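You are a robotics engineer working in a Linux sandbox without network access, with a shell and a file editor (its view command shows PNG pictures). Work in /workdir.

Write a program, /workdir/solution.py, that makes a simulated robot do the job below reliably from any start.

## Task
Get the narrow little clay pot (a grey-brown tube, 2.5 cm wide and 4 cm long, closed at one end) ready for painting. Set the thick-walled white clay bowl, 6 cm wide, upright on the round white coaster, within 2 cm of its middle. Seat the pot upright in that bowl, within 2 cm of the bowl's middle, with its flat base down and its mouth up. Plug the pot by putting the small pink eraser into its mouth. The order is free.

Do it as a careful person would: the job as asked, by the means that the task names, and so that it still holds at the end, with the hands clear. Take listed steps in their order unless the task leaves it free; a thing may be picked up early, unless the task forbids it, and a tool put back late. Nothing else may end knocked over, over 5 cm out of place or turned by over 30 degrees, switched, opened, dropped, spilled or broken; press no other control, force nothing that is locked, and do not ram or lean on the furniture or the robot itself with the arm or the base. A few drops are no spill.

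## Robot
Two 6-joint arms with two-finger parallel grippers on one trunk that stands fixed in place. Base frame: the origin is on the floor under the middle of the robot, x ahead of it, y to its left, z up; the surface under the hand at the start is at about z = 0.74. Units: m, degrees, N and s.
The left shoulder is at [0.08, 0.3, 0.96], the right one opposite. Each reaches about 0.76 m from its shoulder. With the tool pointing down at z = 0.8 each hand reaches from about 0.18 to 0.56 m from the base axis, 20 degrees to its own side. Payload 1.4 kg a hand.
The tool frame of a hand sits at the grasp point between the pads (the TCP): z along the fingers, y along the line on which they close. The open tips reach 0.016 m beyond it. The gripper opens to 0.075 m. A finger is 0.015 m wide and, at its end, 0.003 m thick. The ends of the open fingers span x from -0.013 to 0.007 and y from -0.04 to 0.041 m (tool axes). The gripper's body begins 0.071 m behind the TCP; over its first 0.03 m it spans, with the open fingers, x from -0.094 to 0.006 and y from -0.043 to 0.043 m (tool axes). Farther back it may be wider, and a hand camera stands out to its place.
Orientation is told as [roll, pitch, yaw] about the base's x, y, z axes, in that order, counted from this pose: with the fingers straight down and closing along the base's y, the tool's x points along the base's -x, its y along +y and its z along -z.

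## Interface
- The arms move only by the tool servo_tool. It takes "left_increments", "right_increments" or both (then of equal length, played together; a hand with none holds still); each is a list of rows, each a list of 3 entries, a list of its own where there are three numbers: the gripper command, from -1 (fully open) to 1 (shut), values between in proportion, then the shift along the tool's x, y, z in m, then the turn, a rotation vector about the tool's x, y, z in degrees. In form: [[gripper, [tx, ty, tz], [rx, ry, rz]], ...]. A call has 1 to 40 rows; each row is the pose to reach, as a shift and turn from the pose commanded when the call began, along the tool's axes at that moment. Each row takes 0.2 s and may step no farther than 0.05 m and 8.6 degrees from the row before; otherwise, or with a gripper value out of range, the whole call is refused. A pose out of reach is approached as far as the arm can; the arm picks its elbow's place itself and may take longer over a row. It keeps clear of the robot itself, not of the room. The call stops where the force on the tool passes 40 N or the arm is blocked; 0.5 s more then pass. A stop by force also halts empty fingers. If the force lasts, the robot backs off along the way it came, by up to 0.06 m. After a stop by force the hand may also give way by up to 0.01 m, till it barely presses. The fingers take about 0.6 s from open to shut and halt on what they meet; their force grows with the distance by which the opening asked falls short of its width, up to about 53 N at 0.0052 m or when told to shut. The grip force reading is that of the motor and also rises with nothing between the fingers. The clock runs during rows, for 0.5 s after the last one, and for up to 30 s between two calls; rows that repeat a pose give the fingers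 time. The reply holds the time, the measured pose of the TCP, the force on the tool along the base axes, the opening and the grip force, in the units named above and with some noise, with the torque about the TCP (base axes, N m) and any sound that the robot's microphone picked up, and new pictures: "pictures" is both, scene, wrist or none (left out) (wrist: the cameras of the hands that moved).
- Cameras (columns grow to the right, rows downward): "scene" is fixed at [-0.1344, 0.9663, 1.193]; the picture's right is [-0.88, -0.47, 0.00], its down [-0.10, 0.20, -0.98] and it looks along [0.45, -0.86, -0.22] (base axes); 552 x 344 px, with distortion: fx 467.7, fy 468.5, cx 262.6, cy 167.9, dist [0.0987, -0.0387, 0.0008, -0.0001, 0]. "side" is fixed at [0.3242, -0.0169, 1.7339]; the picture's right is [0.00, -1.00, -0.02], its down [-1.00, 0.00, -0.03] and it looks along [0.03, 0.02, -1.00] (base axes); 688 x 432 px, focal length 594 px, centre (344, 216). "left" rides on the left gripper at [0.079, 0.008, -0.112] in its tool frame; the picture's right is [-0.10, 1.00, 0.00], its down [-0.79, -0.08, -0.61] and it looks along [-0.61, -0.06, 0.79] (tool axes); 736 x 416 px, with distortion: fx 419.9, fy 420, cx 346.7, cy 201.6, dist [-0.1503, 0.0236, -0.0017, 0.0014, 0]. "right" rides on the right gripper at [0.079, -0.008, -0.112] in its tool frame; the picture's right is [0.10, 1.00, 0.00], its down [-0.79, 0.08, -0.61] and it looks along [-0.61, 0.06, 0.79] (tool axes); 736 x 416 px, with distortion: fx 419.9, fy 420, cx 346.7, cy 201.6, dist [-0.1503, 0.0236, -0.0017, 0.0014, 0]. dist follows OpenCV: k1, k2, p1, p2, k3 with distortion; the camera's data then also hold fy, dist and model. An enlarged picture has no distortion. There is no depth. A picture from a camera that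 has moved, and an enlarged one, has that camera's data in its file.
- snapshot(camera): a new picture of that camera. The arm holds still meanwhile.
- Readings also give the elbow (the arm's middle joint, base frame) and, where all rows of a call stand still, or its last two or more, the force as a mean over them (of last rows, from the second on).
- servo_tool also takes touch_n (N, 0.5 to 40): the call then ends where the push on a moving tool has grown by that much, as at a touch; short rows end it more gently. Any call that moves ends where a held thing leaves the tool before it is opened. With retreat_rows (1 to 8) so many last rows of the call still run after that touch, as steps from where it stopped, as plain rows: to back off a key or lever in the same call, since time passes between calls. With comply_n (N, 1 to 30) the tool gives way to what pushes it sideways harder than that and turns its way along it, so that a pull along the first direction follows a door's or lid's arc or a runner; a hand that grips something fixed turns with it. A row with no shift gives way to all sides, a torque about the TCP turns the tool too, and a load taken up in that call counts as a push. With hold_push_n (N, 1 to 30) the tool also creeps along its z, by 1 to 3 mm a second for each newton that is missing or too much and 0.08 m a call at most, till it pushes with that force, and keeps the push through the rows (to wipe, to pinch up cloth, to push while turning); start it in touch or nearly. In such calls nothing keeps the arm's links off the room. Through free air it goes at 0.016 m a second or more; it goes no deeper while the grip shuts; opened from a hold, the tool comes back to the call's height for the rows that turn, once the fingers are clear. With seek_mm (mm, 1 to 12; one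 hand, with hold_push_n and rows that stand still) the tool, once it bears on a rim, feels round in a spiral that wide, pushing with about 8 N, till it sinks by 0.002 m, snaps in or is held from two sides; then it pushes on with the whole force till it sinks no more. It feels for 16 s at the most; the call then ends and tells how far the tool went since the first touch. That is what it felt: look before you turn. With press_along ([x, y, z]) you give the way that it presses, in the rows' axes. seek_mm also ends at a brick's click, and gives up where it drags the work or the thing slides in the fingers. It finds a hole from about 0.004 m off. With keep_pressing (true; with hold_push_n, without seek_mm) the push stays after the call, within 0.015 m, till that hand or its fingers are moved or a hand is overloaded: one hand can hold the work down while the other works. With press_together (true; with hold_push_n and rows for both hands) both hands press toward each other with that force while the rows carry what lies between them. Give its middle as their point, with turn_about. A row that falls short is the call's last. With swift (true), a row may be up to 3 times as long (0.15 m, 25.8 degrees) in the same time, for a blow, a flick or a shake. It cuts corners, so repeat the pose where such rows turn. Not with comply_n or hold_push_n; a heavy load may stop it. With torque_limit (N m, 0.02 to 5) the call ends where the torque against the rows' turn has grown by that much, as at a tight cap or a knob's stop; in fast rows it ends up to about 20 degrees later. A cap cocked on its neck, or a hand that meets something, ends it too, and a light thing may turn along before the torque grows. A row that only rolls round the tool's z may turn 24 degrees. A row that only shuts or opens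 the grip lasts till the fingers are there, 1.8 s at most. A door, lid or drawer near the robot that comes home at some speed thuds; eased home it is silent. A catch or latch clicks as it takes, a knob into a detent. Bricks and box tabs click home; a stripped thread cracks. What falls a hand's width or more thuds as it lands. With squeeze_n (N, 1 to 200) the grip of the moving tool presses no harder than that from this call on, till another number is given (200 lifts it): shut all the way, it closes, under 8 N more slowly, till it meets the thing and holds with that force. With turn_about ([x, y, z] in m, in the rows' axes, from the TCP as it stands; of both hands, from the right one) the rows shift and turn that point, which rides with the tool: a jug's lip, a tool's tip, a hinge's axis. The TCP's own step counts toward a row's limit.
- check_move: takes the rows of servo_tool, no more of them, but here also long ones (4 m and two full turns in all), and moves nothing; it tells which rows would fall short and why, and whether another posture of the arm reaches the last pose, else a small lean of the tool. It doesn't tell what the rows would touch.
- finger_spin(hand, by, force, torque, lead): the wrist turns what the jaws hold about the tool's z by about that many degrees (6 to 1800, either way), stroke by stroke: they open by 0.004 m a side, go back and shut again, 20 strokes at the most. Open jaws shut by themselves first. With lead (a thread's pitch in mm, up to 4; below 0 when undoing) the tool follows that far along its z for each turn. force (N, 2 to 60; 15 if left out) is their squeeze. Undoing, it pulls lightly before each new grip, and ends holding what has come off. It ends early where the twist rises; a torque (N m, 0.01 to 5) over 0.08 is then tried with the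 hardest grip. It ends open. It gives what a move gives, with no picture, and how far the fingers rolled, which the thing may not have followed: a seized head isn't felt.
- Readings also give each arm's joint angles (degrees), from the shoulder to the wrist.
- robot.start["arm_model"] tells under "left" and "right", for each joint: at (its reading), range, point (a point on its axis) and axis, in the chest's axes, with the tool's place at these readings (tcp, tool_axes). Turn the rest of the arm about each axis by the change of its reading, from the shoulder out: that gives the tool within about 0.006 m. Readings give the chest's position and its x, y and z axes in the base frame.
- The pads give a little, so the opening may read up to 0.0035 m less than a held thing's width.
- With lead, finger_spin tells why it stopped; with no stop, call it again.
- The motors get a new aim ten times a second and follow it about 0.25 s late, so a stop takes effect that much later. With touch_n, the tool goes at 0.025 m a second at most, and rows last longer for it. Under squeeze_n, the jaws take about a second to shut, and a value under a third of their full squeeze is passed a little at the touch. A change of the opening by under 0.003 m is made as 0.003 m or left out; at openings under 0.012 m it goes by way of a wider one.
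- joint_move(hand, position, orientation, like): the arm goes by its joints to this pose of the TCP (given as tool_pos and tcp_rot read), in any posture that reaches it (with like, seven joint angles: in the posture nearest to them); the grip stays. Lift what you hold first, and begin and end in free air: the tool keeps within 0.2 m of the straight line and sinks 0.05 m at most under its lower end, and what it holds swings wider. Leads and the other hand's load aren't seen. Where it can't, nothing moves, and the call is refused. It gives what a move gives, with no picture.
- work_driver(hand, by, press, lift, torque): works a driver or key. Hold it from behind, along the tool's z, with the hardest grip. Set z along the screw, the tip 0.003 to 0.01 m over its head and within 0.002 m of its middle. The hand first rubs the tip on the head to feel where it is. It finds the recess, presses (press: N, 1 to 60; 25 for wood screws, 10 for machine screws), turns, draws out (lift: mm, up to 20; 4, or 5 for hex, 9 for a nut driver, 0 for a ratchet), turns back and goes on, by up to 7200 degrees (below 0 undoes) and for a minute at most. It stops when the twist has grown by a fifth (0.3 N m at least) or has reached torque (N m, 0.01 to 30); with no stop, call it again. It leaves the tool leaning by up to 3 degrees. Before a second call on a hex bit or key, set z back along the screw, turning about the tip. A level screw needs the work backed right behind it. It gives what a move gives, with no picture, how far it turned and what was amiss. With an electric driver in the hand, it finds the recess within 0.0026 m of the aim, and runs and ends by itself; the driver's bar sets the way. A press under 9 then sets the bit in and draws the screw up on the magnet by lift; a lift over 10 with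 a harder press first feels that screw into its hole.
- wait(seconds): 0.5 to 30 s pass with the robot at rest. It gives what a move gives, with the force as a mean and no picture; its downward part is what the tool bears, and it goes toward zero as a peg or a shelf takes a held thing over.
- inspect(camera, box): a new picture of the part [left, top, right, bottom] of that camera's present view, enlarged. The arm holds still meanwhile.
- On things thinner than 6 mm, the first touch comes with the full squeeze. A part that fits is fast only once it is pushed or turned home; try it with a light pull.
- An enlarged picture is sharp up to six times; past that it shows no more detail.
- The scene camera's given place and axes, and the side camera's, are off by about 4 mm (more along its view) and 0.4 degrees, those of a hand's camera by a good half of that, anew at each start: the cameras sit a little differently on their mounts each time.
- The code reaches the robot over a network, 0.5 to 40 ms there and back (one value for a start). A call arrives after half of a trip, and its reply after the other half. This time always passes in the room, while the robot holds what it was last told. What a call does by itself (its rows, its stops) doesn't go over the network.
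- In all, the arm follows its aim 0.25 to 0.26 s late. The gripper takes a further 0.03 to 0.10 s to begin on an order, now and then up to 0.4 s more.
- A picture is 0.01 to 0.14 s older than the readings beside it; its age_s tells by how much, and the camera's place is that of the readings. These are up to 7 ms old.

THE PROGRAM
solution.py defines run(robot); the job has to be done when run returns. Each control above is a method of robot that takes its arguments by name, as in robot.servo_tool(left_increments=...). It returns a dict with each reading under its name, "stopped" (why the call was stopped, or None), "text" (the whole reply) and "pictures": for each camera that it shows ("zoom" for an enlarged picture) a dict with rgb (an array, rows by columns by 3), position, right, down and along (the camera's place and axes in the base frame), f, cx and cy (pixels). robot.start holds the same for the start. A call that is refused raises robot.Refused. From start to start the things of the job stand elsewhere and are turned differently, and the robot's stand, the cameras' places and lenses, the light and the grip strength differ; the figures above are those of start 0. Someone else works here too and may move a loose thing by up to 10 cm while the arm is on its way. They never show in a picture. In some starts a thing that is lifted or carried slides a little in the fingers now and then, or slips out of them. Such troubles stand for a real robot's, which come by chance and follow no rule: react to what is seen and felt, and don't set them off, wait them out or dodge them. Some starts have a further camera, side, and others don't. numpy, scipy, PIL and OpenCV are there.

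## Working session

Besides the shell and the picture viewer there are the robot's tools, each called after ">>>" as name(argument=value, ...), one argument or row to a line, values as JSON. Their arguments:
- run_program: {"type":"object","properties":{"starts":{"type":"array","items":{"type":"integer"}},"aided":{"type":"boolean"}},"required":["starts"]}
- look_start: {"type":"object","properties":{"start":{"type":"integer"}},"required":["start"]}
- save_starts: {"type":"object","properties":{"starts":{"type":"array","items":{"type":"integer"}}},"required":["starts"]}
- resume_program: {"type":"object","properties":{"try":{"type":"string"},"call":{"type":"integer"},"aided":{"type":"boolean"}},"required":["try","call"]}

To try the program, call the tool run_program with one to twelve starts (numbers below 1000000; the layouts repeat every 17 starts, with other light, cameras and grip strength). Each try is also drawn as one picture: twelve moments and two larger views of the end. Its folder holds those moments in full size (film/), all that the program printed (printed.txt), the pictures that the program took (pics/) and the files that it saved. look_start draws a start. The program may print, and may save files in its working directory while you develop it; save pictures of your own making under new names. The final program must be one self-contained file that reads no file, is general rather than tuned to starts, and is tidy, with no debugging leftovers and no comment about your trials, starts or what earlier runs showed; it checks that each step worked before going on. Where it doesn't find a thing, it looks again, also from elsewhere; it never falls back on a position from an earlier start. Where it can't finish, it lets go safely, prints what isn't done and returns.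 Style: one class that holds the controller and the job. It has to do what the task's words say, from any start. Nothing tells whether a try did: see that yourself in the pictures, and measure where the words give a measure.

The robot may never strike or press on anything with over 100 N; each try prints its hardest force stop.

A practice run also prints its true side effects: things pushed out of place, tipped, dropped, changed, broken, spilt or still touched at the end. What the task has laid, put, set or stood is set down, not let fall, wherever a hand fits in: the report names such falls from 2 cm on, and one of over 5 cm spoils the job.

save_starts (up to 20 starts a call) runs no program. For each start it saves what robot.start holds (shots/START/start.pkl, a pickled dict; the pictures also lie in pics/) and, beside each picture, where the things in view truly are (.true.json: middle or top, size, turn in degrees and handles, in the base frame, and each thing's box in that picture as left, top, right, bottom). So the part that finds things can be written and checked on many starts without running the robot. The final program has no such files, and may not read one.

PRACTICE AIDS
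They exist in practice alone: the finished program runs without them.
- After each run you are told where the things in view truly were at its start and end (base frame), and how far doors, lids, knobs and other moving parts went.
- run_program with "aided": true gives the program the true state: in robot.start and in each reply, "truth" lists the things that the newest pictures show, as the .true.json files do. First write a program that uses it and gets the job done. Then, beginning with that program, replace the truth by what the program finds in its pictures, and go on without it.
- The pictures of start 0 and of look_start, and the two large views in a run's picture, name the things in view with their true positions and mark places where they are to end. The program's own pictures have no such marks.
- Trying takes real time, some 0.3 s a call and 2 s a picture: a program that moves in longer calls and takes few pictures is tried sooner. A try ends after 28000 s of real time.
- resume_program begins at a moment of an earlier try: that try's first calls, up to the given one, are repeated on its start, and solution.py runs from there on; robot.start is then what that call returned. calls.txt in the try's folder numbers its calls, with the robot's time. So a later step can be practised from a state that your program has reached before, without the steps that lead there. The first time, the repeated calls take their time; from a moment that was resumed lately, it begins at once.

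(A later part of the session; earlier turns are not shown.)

>>> run_program(
  starts=[43,44,45,46,47,48,49,50,51,52,53,55],
  aided=true,
)

```text
start 43: the program ran to its end; ended at 397 s after 293 calls; force stops 0; side effects: none; picture: runs/029_start43/film.png
truly, at the start (base frame, m): clay pinch bowl middle [0.628, 0.062, 0.751], turned 96.0 degrees; round clay coaster middle [0.554, -0.102, 0.744], turned -14.0 degrees; tall clay pot middle [0.561, -0.172, 0.76], turned -71.0 degrees; pink eraser middle [0.59, 0.122, 0.753], turned 179.0 degrees; terracotta clay pack middle [0.56, -0.25, 0.755], turned -90.0 degrees; sanding sponge middle [0.543, 0.223, 0.753]; yellow slip cup middle [0.635, -0.271, 0.756], turned -90.0 degrees; emery cloth middle [0.641, 0.3, 0.743], its own corners [[0.591, 0.326, 0.755], [0.547, 0.254, 0.744], [0.758, 0.287, 0.745], [0.724, 0.334, 0.74]], 100% lying open; front end flap middle [0.668, -0.391, 0.892], turned to 22.0 degrees (shut -90.0, open 22.0); round sponge middle [0.583, -0.501, 0.754]; paper towel middle [0.606, 0.096, 0.74], its own corners [[0.533, 0.175, 0.74], [0.541, -0.008, 0.74], [0.696, 0.004, 0.74], [0.66, 0.216, 0.74]], 100% lying open; lump of soft clay middle [0.52, 0.585, 0.766]; pink sponge middle [0.7, 0.385, 0.756]; canvas board middle [0.545, 0.58, 0.746], turned -90.0 degrees; clay stopper middle [0.561, 0.023, 0.748], turned -90.0 degrees; clay pack middle [0.728, -0.384, 0.774], turned -85.0 degrees
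truly, at the end (base frame, m): clay pinch bowl middle [0.557, -0.101, 0.757], turned 97.0 degrees; round clay coaster middle [0.555, -0.102, 0.744], turned -15.0 degrees; tall clay pot middle [0.558, -0.101, 0.778], turned 5.0 degrees; pink eraser middle [0.558, -0.101, 0.789], turned 133.0 degrees; terracotta clay pack middle [0.56, -0.25, 0.755], turned -90.0 degrees; sanding sponge middle [0.543, 0.223, 0.753]; front end flap middle [0.668, -0.391, 0.892], turned to 22.0 degrees (shut -90.0, open 22.0); round sponge middle [0.583, -0.501, 0.754]; yellow slip cup middle [0.635, -0.271, 0.756], turned -90.0 degrees; emery cloth middle [0.641, 0.3, 0.743], its own corners [[0.591, 0.326, 0.755], [0.547, 0.254, 0.744], [0.758, 0.287, 0.745], [0.724, 0.334, 0.74]], 100% lying open; canvas board middle [0.545, 0.58, 0.746], turned -90.0 degrees; clay roller middle [0.605, 0.58, 0.765], turned -90.0 degrees; pink sponge middle [0.7, 0.385, 0.756]; clay pack middle [0.728, -0.384, 0.774], turned -85.0 degrees; paper towel middle [0.606, 0.096, 0.74], its own corners [[0.533, 0.175, 0.74], [0.541, -0.008, 0.74], [0.696, 0.004, 0.74], [0.66, 0.216, 0.74]], 100% lying open
truly, parts that move: front end flap turns from -90 (shut) to 22 (open) degrees: 22 at the start, 22 to 22 on the way, 22 at the end; near side flap turns from -90 (shut) to 78 (open) degrees: 78 at the start, 78 to 78 on the way, 78 at the end; far side flap turns from -90 (shut) to 26 (open) degrees: 26 at the start, 26 to 26 on the way, 26 at the end
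Done.
time 791 cpu 126 mem 315

start 44: the program ran to its end; ended at 279 s after 208 calls; force stops 0; side effects: none; picture: runs/029_start44/film.png
truly, at the start (base frame, m): clay pinch bowl middle [0.425, 0.221, 0.751], turned 114.0 degrees; round clay coaster middle [0.401, -0.001, 0.744], turned 90.0 degrees; tall clay pot middle [0.411, -0.069, 0.76], turned -75.0 degrees; pink eraser middle [0.491, 0.224, 0.753], turned -25.0 degrees; front end flap middle [0.518, -0.291, 0.892], turned to 22.0 degrees (shut -90.0, open 22.0); sanding sponge middle [0.393, 0.323, 0.753]; round sponge middle [0.433, -0.401, 0.754]; paper towel middle [0.456, 0.196, 0.74], its own corners [[0.383, 0.275, 0.74], [0.391, 0.092, 0.74], [0.546, 0.104, 0.74], [0.51, 0.316, 0.74]], 100% lying open; emery cloth middle [0.491, 0.4, 0.743], its own corners [[0.441, 0.426, 0.755], [0.397, 0.354, 0.744], [0.608, 0.387, 0.745], [0.574, 0.434, 0.74]], 100% lying open; terracotta clay pack middle [0.41, -0.15, 0.755], turned -90.0 degrees; yellow slip cup middle [0.485, -0.171, 0.756], turned -90.0 degrees; clay pack middle [0.578, -0.284, 0.774], turned -85.0 degrees; clay stopper middle [0.411, 0.123, 0.748], turned -90.0 degrees; paper towel middle [0.462, 0.136, 0.741], its own corners [[0.378, 0.27, 0.741], [0.402, -0.038, 0.74], [0.581, 0.043, 0.74], [0.542, 0.281, 0.741]], 100% lying open; steel modelling tool middle [0.556, 0.181, 0.743], turned 91.0 degrees; small clay dish middle [0.46, 0.097, 0.747], turned -90.0 degrees
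truly, at the end (base frame, m): clay pinch bowl middle [0.402, -0.002, 0.757], turned 134.0 degrees; round clay coaster middle [0.401, -0.002, 0.744], turned 90.0 degrees; tall clay pot middle [0.403, -0.003, 0.778], turned -34.0 degrees; pink eraser middle [0.403, -0.003, 0.789], turned -50.0 degrees; front end flap middle [0.518, -0.291, 0.892], turned to 22.0 degrees (shut -90.0, open 22.0); sanding sponge middle [0.393, 0.323, 0.753]; round sponge middle [0.433, -0.401, 0.754]; emery cloth middle [0.491, 0.4, 0.743], its own corners [[0.441, 0.426, 0.755], [0.397, 0.354, 0.744], [0.608, 0.387, 0.745], [0.574, 0.434, 0.74]], 100% lying open; paper towel middle [0.456, 0.196, 0.74], its own corners [[0.383, 0.275, 0.74], [0.391, 0.092, 0.74], [0.546, 0.104, 0.74], [0.51, 0.316, 0.74]], 100% lying open; terracotta clay pack middle [0.41, -0.15, 0.755], turned -90.0 degrees; yellow slip cup middle [0.485, -0.171, 0.756], turned -90.0 degrees; clay pack middle [0.578, -0.284, 0.774], turned -85.0 degrees; clay stopper middle [0.411, 0.123, 0.748], turned -90.0 degrees; far side flap middle [0.658, -0.357, 0.894], turned to 26.0 degrees (shut -90.0, open 26.0); pink sponge middle [0.55, 0.485, 0.756]; paper towel middle [0.462, 0.136, 0.741], its own corners [[0.379, 0.27, 0.74], [0.402, -0.038, 0.74], [0.581, 0.043, 0.74], [0.542, 0.281, 0.741]], 100% lying open
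truly, parts that move: front end flap turns from -90 (shut) to 22 (open) degrees: 22 at the start, 22 to 22 on the way, 22 at the end; far side flap turns from -90 (shut) to 26 (open) degrees: 26 at the start, 26 to 26 on the way, 26 at the end; near side flap turns from -90 (shut) to 78 (open) degrees: 78 at the start, 78 to 78 on the way, 78 at the end
Done.
time 622 cpu 95 mem 322

start 45: the program ran to its end; ended at 280 s after 196 calls; force stops 0; side effects: none; picture: runs/029_start45/film.png
truly, at the start (base frame, m): clay pinch bowl middle [0.664, 0.271, 0.751], turned -166.0 degrees; round clay coaster middle [0.544, -0.007, 0.744], turned 40.0 degrees; tall clay pot middle [0.562, -0.066, 0.76], turned -84.0 degrees; pink eraser middle [0.662, 0.139, 0.753], turned 146.0 degrees; sanding sponge middle [0.543, 0.323, 0.753]; round sponge middle [0.583, -0.401, 0.754]; terracotta clay pack middle [0.56, -0.15, 0.755], turned -90.0 degrees; front end flap middle [0.668, -0.291, 0.892], turned to 22.0 degrees (shut -90.0, open 22.0); paper towel middle [0.606, 0.196, 0.74], its own corners [[0.533, 0.275, 0.74], [0.541, 0.092, 0.74], [0.696, 0.104, 0.74], [0.66, 0.316, 0.74]], 100% lying open; clay stopper middle [0.561, 0.123, 0.748], turned -90.0 degrees; emery cloth middle [0.641, 0.4, 0.743], its own corners [[0.591, 0.426, 0.755], [0.547, 0.354, 0.744], [0.758, 0.387, 0.745], [0.724, 0.434, 0.74]], 100% lying open; yellow slip cup middle [0.635, -0.171, 0.756], turned -90.0 degrees; paper towel middle [0.612, 0.136, 0.741], its own corners [[0.529, 0.27, 0.74], [0.552, -0.038, 0.74], [0.731, 0.043, 0.74], [0.692, 0.281, 0.74]], 100% lying open; small clay dish middle [0.61, 0.097, 0.747], turned -90.0 degrees; clay pack middle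 [0.728, -0.284, 0.774], turned -85.0 degrees; steel modelling tool middle [0.706, 0.181, 0.743], turned 91.0 degrees
truly, at the end (base frame, m): clay pinch bowl middle [0.544, -0.007, 0.757], turned 154.0 degrees; round clay coaster middle [0.545, -0.007, 0.744], turned 40.0 degrees; tall clay pot middle [0.544, -0.008, 0.778], turned -35.0 degrees; pink eraser middle [0.543, -0.008, 0.789], turned 128.0 degrees; sanding sponge middle [0.543, 0.323, 0.753]; round sponge middle [0.583, -0.401, 0.754]; front end flap middle [0.668, -0.291, 0.892], turned to 22.0 degrees (shut -90.0, open 22.0); terracotta clay pack middle [0.56, -0.15, 0.755], turned -90.0 degrees; emery cloth middle [0.641, 0.4, 0.743], its own corners [[0.591, 0.426, 0.755], [0.547, 0.354, 0.744], [0.758, 0.387, 0.745], [0.724, 0.434, 0.74]], 100% lying open; clay stopper middle [0.561, 0.123, 0.748], turned -90.0 degrees; paper towel middle [0.606, 0.196, 0.74], its own corners [[0.533, 0.275, 0.74], [0.541, 0.092, 0.74], [0.696, 0.104, 0.74], [0.66, 0.316, 0.74]], 100% lying open; yellow slip cup middle [0.635, -0.171, 0.756], turned -90.0 degrees; paper towel middle [0.612, 0.136, 0.741], its own corners [[0.529, 0.27, 0.74], [0.552, -0.038, 0.74], [0.731, 0.043, 0.74], [0.692, 0.281, 0.741]], 100% lying open; clay pack middle [0.728, -0.284, 0.774], turned -85.0 degrees; lump of soft clay middle [0.52, 0.685, 0.766]
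truly, parts that move: front end flap turns from -90 (shut) to 22 (open) degrees: 22 at the start, 22 to 22 on the way, 22 at the end; near side flap turns from -90 (shut) to 78 (open) degrees: 78 at the start, 78 to 78 on the way, 78 at the end; far side flap turns from -90 (shut) to 26 (open) degrees: 26 at the start, 26 to 26 on the way, 26 at the end
Done.
time 578 cpu 85 mem 314

start 46: the program ran to its end; ended at 413 s after 311 calls; force stops 0; side effects: none; picture: runs/029_start46/film.png
truly, at the start (base frame, m): clay pinch bowl middle [0.448, 0.234, 0.751], turned 69.0 degrees; round clay coaster middle [0.438, 0.06, 0.744], turned 42.0 degrees; tall clay pot middle [0.469, 0.003, 0.752], turned -5.0 degrees; pink eraser middle [0.58, 0.168, 0.753], turned -56.0 degrees; sanding sponge middle [0.443, 0.373, 0.753]; round sponge middle [0.483, -0.351, 0.754]; front end flap middle [0.568, -0.241, 0.892], turned to 22.0 degrees (shut -90.0, open 22.0); paper towel middle [0.506, 0.246, 0.74], its own corners [[0.433, 0.325, 0.74], [0.441, 0.142, 0.74], [0.596, 0.154, 0.74], [0.56, 0.366, 0.74]], 100% lying open; clay stopper middle [0.461, 0.173, 0.748], turned -90.0 degrees; paper towel middle [0.512, 0.186, 0.741], its own corners [[0.428, 0.32, 0.74], [0.452, 0.012, 0.74], [0.631, 0.093, 0.74], [0.592, 0.331, 0.741]], 100% lying open; small clay dish middle [0.51, 0.147, 0.747], turned -90.0 degrees; terracotta clay pack middle [0.46, -0.1, 0.755], turned -90.0 degrees; emery cloth middle [0.541, 0.45, 0.743], its own corners [[0.491, 0.476, 0.755], [0.447, 0.404, 0.744], [0.658, 0.437, 0.745], [0.624, 0.484, 0.74]], 100% lying open; steel modelling tool middle [0.606, 0.231, 0.743], turned 91.0 degrees; yellow slip cup middle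 [0.535, -0.121, 0.756], turned -90.0 degrees; clay pack middle [0.628, -0.234, 0.774], turned -85.0 degrees
truly, at the end (base frame, m): clay pinch bowl middle [0.44, 0.06, 0.757], turned 37.0 degrees; round clay coaster middle [0.439, 0.06, 0.744], turned 39.0 degrees; tall clay pot middle [0.44, 0.059, 0.778], turned -85.0 degrees; pink eraser middle [0.441, 0.059, 0.793], turned -137.0 degrees; sanding sponge middle [0.443, 0.373, 0.753]; round sponge middle [0.483, -0.351, 0.754]; front end flap middle [0.568, -0.241, 0.892], turned to 22.0 degrees (shut -90.0, open 22.0); clay stopper middle [0.466, 0.171, 0.748], turned -92.0 degrees; paper towel middle [0.514, 0.243, 0.74], its own corners [[0.445, 0.324, 0.74], [0.445, 0.142, 0.74], [0.6, 0.147, 0.74], [0.573, 0.36, 0.74]], 100% lying open; emery cloth middle [0.541, 0.45, 0.743], its own corners [[0.491, 0.476, 0.755], [0.447, 0.404, 0.744], [0.658, 0.437, 0.745], [0.624, 0.484, 0.74]], 100% lying open; paper towel middle [0.518, 0.183, 0.741], its own corners [[0.44, 0.32, 0.74], [0.451, 0.012, 0.74], [0.632, 0.085, 0.74], [0.604, 0.324, 0.741]], 100% lying open; small clay dish middle [0.514, 0.144, 0.747], turned -92.0 degrees; terracotta clay pack middle [0.46, -0.1, 0.755], turned -90.0 degrees; steel modelling tool middle [0.607, 0.231, 0.743], turned 89.0 degrees; yellow slip cup middle [0.535, -0.121, 0.756], turned -90.0 degrees; clay pack middle [0.628, -0.234, 0.774], turned -85.0 degrees
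truly, parts that move: front end flap turns from -90 (shut) to 22 (open) degrees: 22 at the start, 22 to 22 on the way, 22 at the end; far side flap turns from -90 (shut) to 26 (open) degrees: 26 at the start, 26 to 26 on the way, 26 at the end; near side flap turns from -90 (shut) to 78 (open) degrees: 78 at the start, 78 to 78 on the way, 78 at the end
Done.
time 875 cpu 149 mem 319

start 47: the program ran to its end; ended at 535 s after 386 calls; force stops 0; side effects: none; picture: runs/029_start47/film.png
truly, at the start (base frame, m): clay pinch bowl middle [0.467, 0.112, 0.751], turned -90.0 degrees; round clay coaster middle [0.495, -0.015, 0.744], turned -90.0 degrees; tall clay pot middle [0.458, -0.097, 0.753], turned -170.0 degrees; pink eraser middle [0.535, 0.14, 0.753], turned -91.0 degrees; sanding sponge middle [0.443, 0.273, 0.753]; front end flap middle [0.568, -0.341, 0.892], turned to 22.0 degrees (shut -90.0, open 22.0); terracotta clay pack middle [0.46, -0.2, 0.755], turned -90.0 degrees; emery cloth middle [0.541, 0.35, 0.743], its own corners [[0.491, 0.376, 0.755], [0.447, 0.304, 0.744], [0.658, 0.337, 0.745], [0.624, 0.384, 0.74]], 100% lying open; yellow slip cup middle [0.535, -0.221, 0.756], turned -90.0 degrees; round sponge middle [0.483, -0.451, 0.754]; paper towel middle [0.506, 0.146, 0.74], its own corners [[0.433, 0.225, 0.74], [0.441, 0.042, 0.74], [0.596, 0.054, 0.74], [0.56, 0.266, 0.74]], 100% lying open; clay pack middle [0.628, -0.334, 0.774], turned -85.0 degrees; clay stopper middle [0.461, 0.073, 0.748], turned -90.0 degrees; pink sponge middle [0.6, 0.435, 0.756]; paper towel middle [0.512, 0.086, 0.741], its own corners [[0.429, 0.22, 0.74], [0.452, -0.088, 0.74], [0.631, -0.007, 0.74], [0.592, 0.231, 0.741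]], 100% lying open; steel modelling tool middle [0.606, 0.131, 0.743], turned 91.0 degrees
truly, at the end (base frame, m): clay pinch bowl middle [0.495, -0.015, 0.757], turned -112.0 degrees; round clay coaster middle [0.495, -0.015, 0.744], turned -90.0 degrees; tall clay pot middle [0.496, -0.015, 0.778], turned 73.0 degrees; pink eraser middle [0.496, -0.016, 0.79], turned 146.0 degrees; front end flap middle [0.568, -0.341, 0.892], turned to 22.0 degrees (shut -90.0, open 22.0); sanding sponge middle [0.443, 0.273, 0.753]; terracotta clay pack middle [0.46, -0.2, 0.755], turned -90.0 degrees; round sponge middle [0.483, -0.451, 0.754]; emery cloth middle [0.541, 0.35, 0.743], its own corners [[0.491, 0.376, 0.755], [0.447, 0.304, 0.744], [0.658, 0.337, 0.745], [0.624, 0.384, 0.74]], 100% lying open; yellow slip cup middle [0.535, -0.221, 0.756], turned -90.0 degrees; clay pack middle [0.628, -0.334, 0.774], turned -85.0 degrees; paper towel middle [0.51, 0.143, 0.74], its own corners [[0.441, 0.226, 0.74], [0.439, 0.043, 0.74], [0.594, 0.045, 0.74], [0.57, 0.259, 0.74]], 100% lying open; pink sponge middle [0.6, 0.435, 0.756]; lump of soft clay middle [0.42, 0.635, 0.766]; clay stopper middle [0.461, 0.073, 0.748], turned -89.0 degrees; near side flap middle [0.689, -0.226, 0.871], turned to 78.0 degrees (shut -90.0, open 78.0)
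truly, parts that move: front end flap turns from -90 (shut) to 22 (open) degrees: 22 at the start, 22 to 22 on the way, 22 at the end; near side flap turns from -90 (shut) to 78 (open) degrees: 78 at the start, 78 to 78 on the way, 78 at the end; far side flap turns from -90 (shut) to 26 (open) degrees: 26 at the start, 26 to 26 on the way, 26 at the end; back end flap turns from -90 (shut) to 48 (open) degrees: 48 at the start, 48 to 48 on the way, 48 at the end
Trouble: the pot was not where it had been
Done.
time 1039 cpu 204 mem 373

start 48: the program ran to its end; ended at 285 s after 210 calls; force stops 0; side effects: none; picture: runs/029_start48/film.png
truly, at the start (base frame, m): clay pinch bowl middle [0.647, 0.316, 0.751], turned -62.0 degrees; round clay coaster middle [0.564, 0.051, 0.744], turned -123.0 degrees; tall clay pot middle [0.556, -0.009, 0.76], turned -73.0 degrees; pink eraser middle [0.6, 0.237, 0.753], turned 161.0 degrees; sanding sponge middle [0.543, 0.373, 0.753]; round sponge middle [0.583, -0.351, 0.754]; clay stopper middle [0.561, 0.173, 0.748], turned -90.0 degrees; paper towel middle [0.606, 0.246, 0.74], its own corners [[0.533, 0.325, 0.74], [0.541, 0.142, 0.74], [0.696, 0.154, 0.74], [0.66, 0.366, 0.74]], 100% lying open; front end flap middle [0.668, -0.241, 0.892], turned to 22.0 degrees (shut -90.0, open 22.0); terracotta clay pack middle [0.56, -0.1, 0.755], turned -90.0 degrees; paper towel middle [0.612, 0.186, 0.741], its own corners [[0.529, 0.32, 0.74], [0.552, 0.012, 0.74], [0.731, 0.093, 0.74], [0.692, 0.331, 0.741]], 100% lying open; small clay dish middle [0.61, 0.147, 0.747], turned -90.0 degrees; emery cloth middle [0.641, 0.45, 0.743], its own corners [[0.591, 0.476, 0.755], [0.547, 0.404, 0.744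], [0.758, 0.437, 0.745], [0.724, 0.484, 0.74]], 100% lying open; yellow slip cup middle [0.635, -0.121, 0.756], turned -90.0 degrees; toothpick middle [0.665, 0.143, 0.742], turned -168.0 degrees; steel modelling tool middle [0.706, 0.231, 0.743], turned 91.0 degrees
truly, at the end (base frame, m): clay pinch bowl middle [0.564, 0.05, 0.757], turned -111.0 degrees; round clay coaster middle [0.564, 0.051, 0.744], turned -123.0 degrees; tall clay pot middle [0.564, 0.052, 0.778], turned -22.0 degrees; pink eraser middle [0.564, 0.052, 0.789], turned 123.0 degrees; sanding sponge middle [0.543, 0.373, 0.753]; round sponge middle [0.583, -0.351, 0.754]; front end flap middle [0.668, -0.241, 0.892], turned to 22.0 degrees (shut -90.0, open 22.0); clay stopper middle [0.561, 0.173, 0.748], turned -90.0 degrees; paper towel middle [0.606, 0.247, 0.74], its own corners [[0.533, 0.325, 0.74], [0.541, 0.143, 0.74], [0.696, 0.155, 0.74], [0.659, 0.366, 0.74]], 100% lying open; emery cloth middle [0.641, 0.45, 0.743], its own corners [[0.591, 0.476, 0.755], [0.547, 0.404, 0.744], [0.758, 0.437, 0.745], [0.724, 0.484, 0.74]], 100% lying open; terracotta clay pack middle [0.56, -0.1, 0.755], turned -90.0 degrees; paper towel middle [0.612, 0.187, 0.741], its own corners [[0.529, 0.321, 0.74], [0.553, 0.013, 0.74], [0.731, 0.094, 0.74], [0.691, 0.332, 0.741]], 100% lying open; small clay dish middle [0.61, 0.148, 0.747], turned -90.0 degrees; yellow slip cup middle [0.635, -0.121, 0.756], turned -90.0 degrees; toothpick middle [0.665, 0.143, 0.742], turned -168.0 degrees; steel modelling tool middle [0.706, 0.231, 0.743], turned 91.0 degrees
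truly, parts that move: front end flap turns from -90 (shut) to 22 (open) degrees: 22 at the start, 22 to 22 on the way, 22 at the end; near side flap turns from -90 (shut) to 78 (open) degrees: 78 at the start, 78 to 78 on the way, 78 at the end; far side flap turns from -90 (shut) to 26 (open) degrees: 26 at the start, 26 to 26 on the way, 26 at the end
Done.
time 579 cpu 86 mem 316

start 49: the program ran to its end; ended at 652 s after 439 calls; force stops 0; side effects: none; picture: runs/029_start49/film.png
truly, at the start (base frame, m): clay pinch bowl middle [0.604, 0.087, 0.751], turned -43.0 degrees; round clay coaster middle [0.505, -0.136, 0.744], turned -147.0 degrees; tall clay pot middle [0.553, -0.193, 0.752], turned -144.0 degrees; pink eraser middle [0.635, -0.006, 0.753], turned 26.0 degrees; terracotta clay pack middle [0.51, -0.3, 0.755], turned -90.0 degrees; sanding sponge middle [0.493, 0.173, 0.753]; yellow slip cup middle [0.585, -0.321, 0.756], turned -90.0 degrees; emery cloth middle [0.591, 0.25, 0.743], its own corners [[0.541, 0.276, 0.755], [0.497, 0.204, 0.744], [0.708, 0.237, 0.745], [0.674, 0.284, 0.74]], 100% lying open; front end flap middle [0.618, -0.441, 0.892], turned to 22.0 degrees (shut -90.0, open 22.0); lump of soft clay middle [0.47, 0.535, 0.766]; canvas board middle [0.495, 0.53, 0.746], turned -90.0 degrees; pink sponge middle [0.65, 0.335, 0.756]; clay roller middle [0.555, 0.53, 0.765], turned -90.0 degrees; round sponge middle [0.533, -0.551, 0.754]; steel pottery rib middle [0.625, -0.139, 0.741], turned -90.0 degrees; clay coil middle [0.608, -0.109, 0.745], turned -132.0 degrees
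truly, at the end (base frame, m): clay pinch bowl middle [0.504, -0.136, 0.757], turned -92.0 degrees; round clay coaster middle [0.505, -0.136, 0.744], turned -147.0 degrees; tall clay pot middle [0.504, -0.135, 0.778], turned 158.0 degrees; pink eraser middle [0.505, -0.135, 0.792], turned 69.0 degrees; terracotta clay pack middle [0.51, -0.3, 0.755], turned -90.0 degrees; front end flap middle [0.618, -0.441, 0.892], turned to 22.0 degrees (shut -90.0, open 22.0); lump of soft clay middle [0.47, 0.535, 0.766]; sanding sponge middle [0.493, 0.173, 0.753]; yellow slip cup middle [0.585, -0.321, 0.756], turned -90.0 degrees; canvas board middle [0.495, 0.53, 0.746], turned -90.0 degrees; emery cloth middle [0.591, 0.25, 0.743], its own corners [[0.541, 0.276, 0.755], [0.497, 0.204, 0.744], [0.708, 0.237, 0.745], [0.674, 0.284, 0.74]], 100% lying open; clay roller middle [0.555, 0.53, 0.765], turned -90.0 degrees; round sponge middle [0.533, -0.551, 0.754]; pink sponge middle [0.65, 0.335, 0.756]; clay pack middle [0.678, -0.434, 0.774], turned -85.0 degrees; near side flap middle [0.739, -0.326, 0.871], turned to 78.0 degrees (shut -90.0, open 78.0)
truly, parts that move: front end flap turns from -90 (shut) to 22 (open) degrees: 22 at the start, 22 to 22 on the way, 22 at the end; near side flap turns from -90 (shut) to 78 (open) degrees: 78 at the start, 78 to 78 on the way, 78 at the end
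Trouble: the bowl slipped from the fingers
Done.
time 1197 cpu 238 mem 398

start 50: the program ran to its end; ended at 366 s after 264 calls; force stops 0; side effects: none; picture: runs/029_start50/film.png
truly, at the start (base frame, m): clay pinch bowl middle [0.507, 0.167, 0.751], turned 39.0 degrees; round clay coaster middle [0.535, -0.026, 0.744], turned 88.0 degrees; tall clay pot middle [0.507, -0.097, 0.753], turned -169.0 degrees; pink eraser middle [0.622, 0.086, 0.753], turned -3.0 degrees; sanding sponge middle [0.493, 0.273, 0.753]; terracotta clay pack middle [0.51, -0.2, 0.755], turned -90.0 degrees; front end flap middle [0.618, -0.341, 0.892], turned to 22.0 degrees (shut -90.0, open 22.0); emery cloth middle [0.591, 0.35, 0.743], its own corners [[0.541, 0.376, 0.755], [0.497, 0.304, 0.744], [0.708, 0.337, 0.745], [0.674, 0.384, 0.74]], 100% lying open; round sponge middle [0.533, -0.451, 0.754]; yellow slip cup middle [0.585, -0.221, 0.756], turned -90.0 degrees; paper towel middle [0.556, 0.146, 0.74], its own corners [[0.483, 0.225, 0.74], [0.491, 0.042, 0.74], [0.646, 0.054, 0.74], [0.61, 0.266, 0.74]], 100% lying open; clay stopper middle [0.511, 0.073, 0.748], turned -90.0 degrees; clay pack middle [0.678, -0.334, 0.774], turned -85.0 degrees; pink sponge middle [0.65, 0.435, 0.756]; paper towel middle [0.562, 0.086, 0.741], its own corners [[0.478, 0.22, 0.741], [0.502, -0.088, 0.74], [0.681, -0.007, 0.74], [0.642, 0.231, 0.741]], 100% lying open; small clay dish middle [0.56, 0.047, 0.747], turned -90.0 degrees
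truly, at the end (base frame, m): clay pinch bowl middle [0.532, -0.031, 0.757], turned -102.0 degrees; round clay coaster middle [0.534, -0.027, 0.744], turned 88.0 degrees; tall clay pot middle [0.532, -0.03, 0.778], turned -105.0 degrees; pink eraser middle [0.532, -0.029, 0.789], turned -13.0 degrees; sanding sponge middle [0.493, 0.273, 0.753]; front end flap middle [0.618, -0.341, 0.892], turned to 22.0 degrees (shut -90.0, open 22.0); terracotta clay pack middle [0.51, -0.2, 0.755], turned -90.0 degrees; round sponge middle [0.533, -0.451, 0.754]; emery cloth middle [0.591, 0.35, 0.743], its own corners [[0.541, 0.376, 0.755], [0.497, 0.304, 0.744], [0.708, 0.337, 0.745], [0.674, 0.384, 0.74]], 100% lying open; yellow slip cup middle [0.585, -0.221, 0.756], turned -90.0 degrees; paper towel middle [0.556, 0.146, 0.74], its own corners [[0.483, 0.225, 0.74], [0.491, 0.042, 0.74], [0.646, 0.054, 0.74], [0.61, 0.266, 0.74]], 100% lying open; clay stopper middle [0.511, 0.073, 0.748], turned -90.0 degrees; pink sponge middle [0.65, 0.435, 0.756]; clay pack middle [0.678, -0.334, 0.774], turned -85.0 degrees; canvas board middle [0.495, 0.63, 0.746], turned -90.0 degrees; paper towel middle [0.562, 0.086, 0.741], its own corners [[0.478, 0.22, 0.74], [0.502, -0.088, 0.741], [0.681, -0.007, 0.74], [0.642, 0.231, 0.741]], 100% lying open
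truly, parts that move: front end flap turns from -90 (shut) to 22 (open) degrees: 22 at the start, 22 to 22 on the way, 22 at the end; near side flap turns from -90 (shut) to 78 (open) degrees: 78 at the start, 78 to 78 on the way, 78 at the end; far side flap turns from -90 (shut) to 26 (open) degrees: 26 at the start, 26 to 26 on the way, 26 at the end
Done.
time 776 cpu 123 mem 314

start 51: the program ran to its end; ended at 368 s after 272 calls; force stops 0; side effects: none; picture: runs/029_start51/film.png
truly, at the start (base frame, m): clay pinch bowl middle [0.467, 0.112, 0.751], turned -90.0 degrees; round clay coaster middle [0.495, -0.015, 0.744], turned -90.0 degrees; tall clay pot middle [0.458, -0.097, 0.753], turned -170.0 degrees; pink eraser middle [0.535, 0.14, 0.753], turned -91.0 degrees; sanding sponge middle [0.443, 0.273, 0.753]; terracotta clay pack middle [0.46, -0.2, 0.755], turned -90.0 degrees; front end flap middle [0.568, -0.341, 0.892], turned to 22.0 degrees (shut -90.0, open 22.0); yellow slip cup middle [0.535, -0.221, 0.756], turned -90.0 degrees; emery cloth middle [0.541, 0.35, 0.743], its own corners [[0.491, 0.376, 0.755], [0.447, 0.304, 0.744], [0.658, 0.337, 0.745], [0.624, 0.384, 0.74]], 100% lying open; round sponge middle [0.483, -0.451, 0.754]; paper towel middle [0.506, 0.146, 0.74], its own corners [[0.433, 0.225, 0.74], [0.441, 0.042, 0.74], [0.596, 0.054, 0.74], [0.56, 0.266, 0.74]], 100% lying open; pink sponge middle [0.6, 0.435, 0.756]; clay stopper middle [0.461, 0.073, 0.748], turned -90.0 degrees; paper towel middle [0.512, 0.086, 0.741], its own corners [[0.429, 0.22, 0.74], [0.452, -0.088, 0.74], [0.631, -0.007, 0.74], [0.592, 0.231, 0.741]], 100% lying open; near side flap middle [0.689, -0.226,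 0.871], turned to 78.0 degrees (shut -90.0, open 78.0); steel modelling tool middle [0.606, 0.131, 0.743], turned 91.0 degrees
truly, at the end (base frame, m): clay pinch bowl middle [0.491, -0.017, 0.757], turned -92.0 degrees; round clay coaster middle [0.495, -0.016, 0.744], turned -91.0 degrees; tall clay pot middle [0.49, -0.017, 0.778], turned -180.0 degrees; pink eraser middle [0.49, -0.016, 0.796], turned -166.0 degrees; front end flap middle [0.568, -0.341, 0.892], turned to 22.0 degrees (shut -90.0, open 22.0); sanding sponge middle [0.443, 0.273, 0.753]; terracotta clay pack middle [0.46, -0.2, 0.755], turned -90.0 degrees; round sponge middle [0.483, -0.451, 0.754]; emery cloth middle [0.541, 0.35, 0.743], its own corners [[0.491, 0.376, 0.755], [0.447, 0.304, 0.744], [0.658, 0.337, 0.745], [0.624, 0.384, 0.74]], 100% lying open; yellow slip cup middle [0.535, -0.221, 0.756], turned -90.0 degrees; paper towel middle [0.506, 0.146, 0.74], its own corners [[0.433, 0.225, 0.74], [0.441, 0.042, 0.74], [0.596, 0.054, 0.74], [0.56, 0.266, 0.74]], 100% lying open; pink sponge middle [0.6, 0.435, 0.756]; clay stopper middle [0.461, 0.073, 0.748], turned -90.0 degrees; canvas board middle [0.445, 0.63, 0.746], turned -90.0 degrees; near side flap middle [0.689, -0.226, 0.871], turned to 78.0 degrees (shut -90.0, open 78.0); far side flap middle [0.708, -0.407, 0.894], turned to 26.0 degrees (shut -90.0, open 26.0)
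truly, parts that move: front end flap turns from -90 (shut) to 22 (open) degrees: 22 at the start, 22 to 22 on the way, 22 at the end; near side flap turns from -90 (shut) to 78 (open) degrees: 78 at the start, 78 to 78 on the way, 78 at the end; far side flap turns from -90 (shut) to 26 (open) degrees: 26 at the start, 26 to 26 on the way, 26 at the end
Done.
time 791 cpu 119 mem 321

start 52: the program ran to its end; ended at 428 s after 308 calls; force stops 0; side effects: none; picture: runs/029_start52/film.png
truly, at the start (base frame, m): clay pinch bowl middle [0.482, 0.235, 0.751], turned 16.0 degrees; round clay coaster middle [0.495, 0.085, 0.744], turned -90.0 degrees; tall clay pot middle [0.458, 0.003, 0.753], turned -170.0 degrees; pink eraser middle [0.559, 0.281, 0.753], turned 64.0 degrees; sanding sponge middle [0.443, 0.373, 0.753]; round sponge middle [0.483, -0.351, 0.754]; front end flap middle [0.568, -0.241, 0.892], turned to 22.0 degrees (shut -90.0, open 22.0); paper towel middle [0.506, 0.246, 0.74], its own corners [[0.433, 0.325, 0.74], [0.441, 0.142, 0.74], [0.596, 0.154, 0.74], [0.56, 0.366, 0.74]], 100% lying open; clay stopper middle [0.461, 0.173, 0.748], turned -90.0 degrees; paper towel middle [0.512, 0.186, 0.741], its own corners [[0.429, 0.32, 0.74], [0.452, 0.012, 0.74], [0.631, 0.093, 0.74], [0.592, 0.331, 0.741]], 100% lying open; small clay dish middle [0.51, 0.147, 0.747], turned -90.0 degrees; terracotta clay pack middle [0.46, -0.1, 0.755], turned -90.0 degrees; emery cloth middle [0.541, 0.45, 0.743], its own corners [[0.491, 0.476, 0.755], [0.447, 0.404, 0.744], [0.658, 0.437, 0.745], [0.624, 0.484, 0.74]], 100% lying open; steel modelling tool middle [0.606, 0.231, 0.743], turned 91.0 degrees; yellow slip cup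 middle [0.535, -0.121, 0.756], turned -90.0 degrees; clay pack middle [0.628, -0.234, 0.774], turned -85.0 degrees
truly, at the end (base frame, m): clay pinch bowl middle [0.496, 0.081, 0.757], turned -42.0 degrees; round clay coaster middle [0.496, 0.083, 0.744], turned -90.0 degrees; tall clay pot middle [0.495, 0.081, 0.778], turned -47.0 degrees; pink eraser middle [0.496, 0.08, 0.79], turned 81.0 degrees; sanding sponge middle [0.443, 0.373, 0.753]; round sponge middle [0.483, -0.351, 0.754]; front end flap middle [0.568, -0.241, 0.892], turned to 22.0 degrees (shut -90.0, open 22.0); paper towel middle [0.506, 0.246, 0.74], its own corners [[0.433, 0.325, 0.74], [0.441, 0.142, 0.74], [0.596, 0.154, 0.74], [0.56, 0.366, 0.74]], 100% lying open; clay stopper middle [0.442, 0.16, 0.748], turned -116.0 degrees; emery cloth middle [0.541, 0.45, 0.743], its own corners [[0.491, 0.476, 0.755], [0.447, 0.404, 0.744], [0.658, 0.437, 0.745], [0.624, 0.484, 0.74]], 100% lying open; paper towel middle [0.512, 0.186, 0.741], its own corners [[0.429, 0.32, 0.74], [0.452, 0.012, 0.742], [0.631, 0.093, 0.74], [0.592, 0.331, 0.741]], 100% lying open; small clay dish middle [0.51, 0.147, 0.747], turned -90.0 degrees; terracotta clay pack middle [0.46, -0.1, 0.755], turned -90.0 degrees; steel modelling tool middle [0.606, 0.231, 0.743], turned 91.0 degrees; yellow slip cup middle [0.535, -0.121, 0.756], turned -90.0 degrees; clay pack middle [0.628, -0.234, 0.774], turned -85.0 degrees
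truly, parts that move: front end flap turns from -90 (shut) to 22 (open) degrees: 22 at the start, 22 to 22 on the way, 22 at the end; far side flap turns from -90 (shut) to 26 (open) degrees: 26 at the start, 26 to 26 on the way, 26 at the end; near side flap turns from -90 (shut) to 78 (open) degrees: 78 at the start, 78 to 78 on the way, 78 at the end
Trouble: the bowl slipped from the fingers
Done.
time 865 cpu 162 mem 362

start 53: the program ran to its end; ended at 297 s after 217 calls; force stops 0; side effects: none; picture: runs/029_start53/film.png
truly, at the start (base frame, m): clay pinch bowl middle [0.517, 0.112, 0.751], turned -90.0 degrees; round clay coaster middle [0.545, -0.015, 0.744], turned -90.0 degrees; tall clay pot middle [0.508, -0.097, 0.753], turned -170.0 degrees; pink eraser middle [0.585, 0.14, 0.753], turned -91.0 degrees; sanding sponge middle [0.493, 0.273, 0.753]; terracotta clay pack middle [0.51, -0.2, 0.755], turned -90.0 degrees; front end flap middle [0.618, -0.341, 0.892], turned to 22.0 degrees (shut -90.0, open 22.0); emery cloth middle [0.591, 0.35, 0.743], its own corners [[0.541, 0.376, 0.755], [0.497, 0.304, 0.744], [0.708, 0.337, 0.745], [0.674, 0.384, 0.74]], 100% lying open; round sponge middle [0.533, -0.451, 0.754]; yellow slip cup middle [0.585, -0.221, 0.756], turned -90.0 degrees; paper towel middle [0.556, 0.146, 0.74], its own corners [[0.483, 0.225, 0.74], [0.491, 0.042, 0.74], [0.646, 0.054, 0.74], [0.61, 0.266, 0.74]], 100% lying open; clay stopper middle [0.511, 0.073, 0.748], turned -90.0 degrees; clay pack middle [0.678, -0.334, 0.774], turned -85.0 degrees; paper towel middle [0.562, 0.086, 0.741], its own corners [[0.479, 0.22, 0.74], [0.502, -0.088, 0.74], [0.681, -0.007, 0.74], [0.642, 0.231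, 0.741]], 100% lying open; pink sponge middle [0.65, 0.435, 0.756]; small clay dish middle [0.56, 0.047, 0.747], turned -90.0 degrees
truly, at the end (base frame, m): clay pinch bowl middle [0.543, -0.016, 0.757], turned 140.0 degrees; round clay coaster middle [0.546, -0.016, 0.744], turned -90.0 degrees; tall clay pot middle [0.543, -0.017, 0.778], turned -156.0 degrees; pink eraser middle [0.544, -0.017, 0.793], turned -64.0 degrees; sanding sponge middle [0.493, 0.273, 0.753]; front end flap middle [0.618, -0.341, 0.892], turned to 22.0 degrees (shut -90.0, open 22.0); terracotta clay pack middle [0.51, -0.2, 0.755], turned -90.0 degrees; round sponge middle [0.533, -0.451, 0.754]; emery cloth middle [0.591, 0.35, 0.743], its own corners [[0.541, 0.376, 0.755], [0.497, 0.304, 0.744], [0.708, 0.337, 0.745], [0.674, 0.384, 0.74]], 100% lying open; yellow slip cup middle [0.585, -0.221, 0.756], turned -90.0 degrees; paper towel middle [0.556, 0.146, 0.74], its own corners [[0.483, 0.225, 0.74], [0.491, 0.042, 0.74], [0.646, 0.054, 0.74], [0.61, 0.266, 0.74]], 100% lying open; lump of soft clay middle [0.47, 0.635, 0.766]; clay stopper middle [0.511, 0.073, 0.748], turned -90.0 degrees; pink sponge middle [0.65, 0.435, 0.756]; clay pack middle [0.678, -0.334, 0.774], turned -85.0 degrees; canvas board middle [0.495, 0.63, 0.746], turned -90.0 degrees
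truly, parts that move: front end flap turns from -90 (shut) to 22 (open) degrees: 22 at the start, 22 to 22 on the way, 22 at the end; near side flap turns from -90 (shut) to 78 (open) degrees: 78 at the start, 78 to 78 on the way, 78 at the end; far side flap turns from -90 (shut) to 26 (open) degrees: 26 at the start, 26 to 26 on the way, 26 at the end
Done.
time 671 cpu 107 mem 325

start 55: the program ran to its end; ended at 353 s after 259 calls; force stops 0; side effects: none; picture: runs/029_start55/film.png
truly, at the start (base frame, m): clay pinch bowl middle [0.415, 0.055, 0.751], turned 18.0 degrees; round clay coaster middle [0.445, -0.115, 0.744], turned -90.0 degrees; tall clay pot middle [0.408, -0.197, 0.753], turned -170.0 degrees; pink eraser middle [0.52, 0.005, 0.753], turned -39.0 degrees; terracotta clay pack middle [0.41, -0.3, 0.755], turned -90.0 degrees; yellow slip cup middle [0.485, -0.321, 0.756], turned -90.0 degrees; emery cloth middle [0.491, 0.25, 0.743], its own corners [[0.441, 0.276, 0.755], [0.397, 0.204, 0.744], [0.608, 0.237, 0.745], [0.574, 0.284, 0.74]], 100% lying open; sanding sponge middle [0.393, 0.173, 0.753]; front end flap middle [0.518, -0.441, 0.892], turned to 22.0 degrees (shut -90.0, open 22.0); pink sponge middle [0.55, 0.335, 0.756]; near side flap middle [0.639, -0.326, 0.871], turned to 78.0 degrees (shut -90.0, open 78.0); steel pottery rib middle [0.525, -0.139, 0.741], turned -90.0 degrees; clay pack middle [0.578, -0.434, 0.774], turned -85.0 degrees; clay coil middle [0.508, -0.109, 0.745], turned -132.0 degrees; care card middle [0.565, 0.44, 0.74], its own corners [[0.499, 0.407, 0.74], [0.626, 0.398, 0.74], [0.631, 0.473, 0.74], [0.504, 0.482, 0.74]], 100% lying open; lump of soft clay middle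 [0.37, 0.535, 0.766]
truly, at the end (base frame, m): clay pinch bowl middle [0.445, -0.117, 0.757], turned -14.0 degrees; round clay coaster middle [0.448, -0.116, 0.744], turned -91.0 degrees; tall clay pot middle [0.444, -0.118, 0.778], turned -106.0 degrees; pink eraser middle [0.443, -0.118, 0.789], turned 40.0 degrees; front end flap middle [0.518, -0.441, 0.892], turned to 22.0 degrees (shut -90.0, open 22.0); terracotta clay pack middle [0.41, -0.3, 0.755], turned -90.0 degrees; yellow slip cup middle [0.485, -0.321, 0.756], turned -90.0 degrees; sanding sponge middle [0.393, 0.173, 0.753]; lump of soft clay middle [0.37, 0.535, 0.766]; emery cloth middle [0.491, 0.25, 0.743], its own corners [[0.441, 0.276, 0.755], [0.397, 0.204, 0.744], [0.608, 0.237, 0.745], [0.574, 0.284, 0.74]], 100% lying open; canvas board middle [0.395, 0.53, 0.746], turned -90.0 degrees; clay roller middle [0.455, 0.53, 0.765], turned -90.0 degrees; pink sponge middle [0.55, 0.335, 0.756]; near side flap middle [0.639, -0.326, 0.871], turned to 78.0 degrees (shut -90.0, open 78.0); round sponge middle [0.433, -0.551, 0.754]; clay pack middle [0.578, -0.434, 0.774], turned -85.0 degrees
truly, parts that move: front end flap turns from -90 (shut) to 22 (open) degrees: 22 at the start, 22 to 22 on the way, 22 at the end; near side flap turns from -90 (shut) to 78 (open) degrees: 78 at the start, 78 to 78 on the way, 78 at the end; far side flap turns from -90 (shut) to 26 (open) degrees: 26 at the start, 26 to 26 on the way, 26 at the end
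Done.
time 774 cpu 128 mem 347
```

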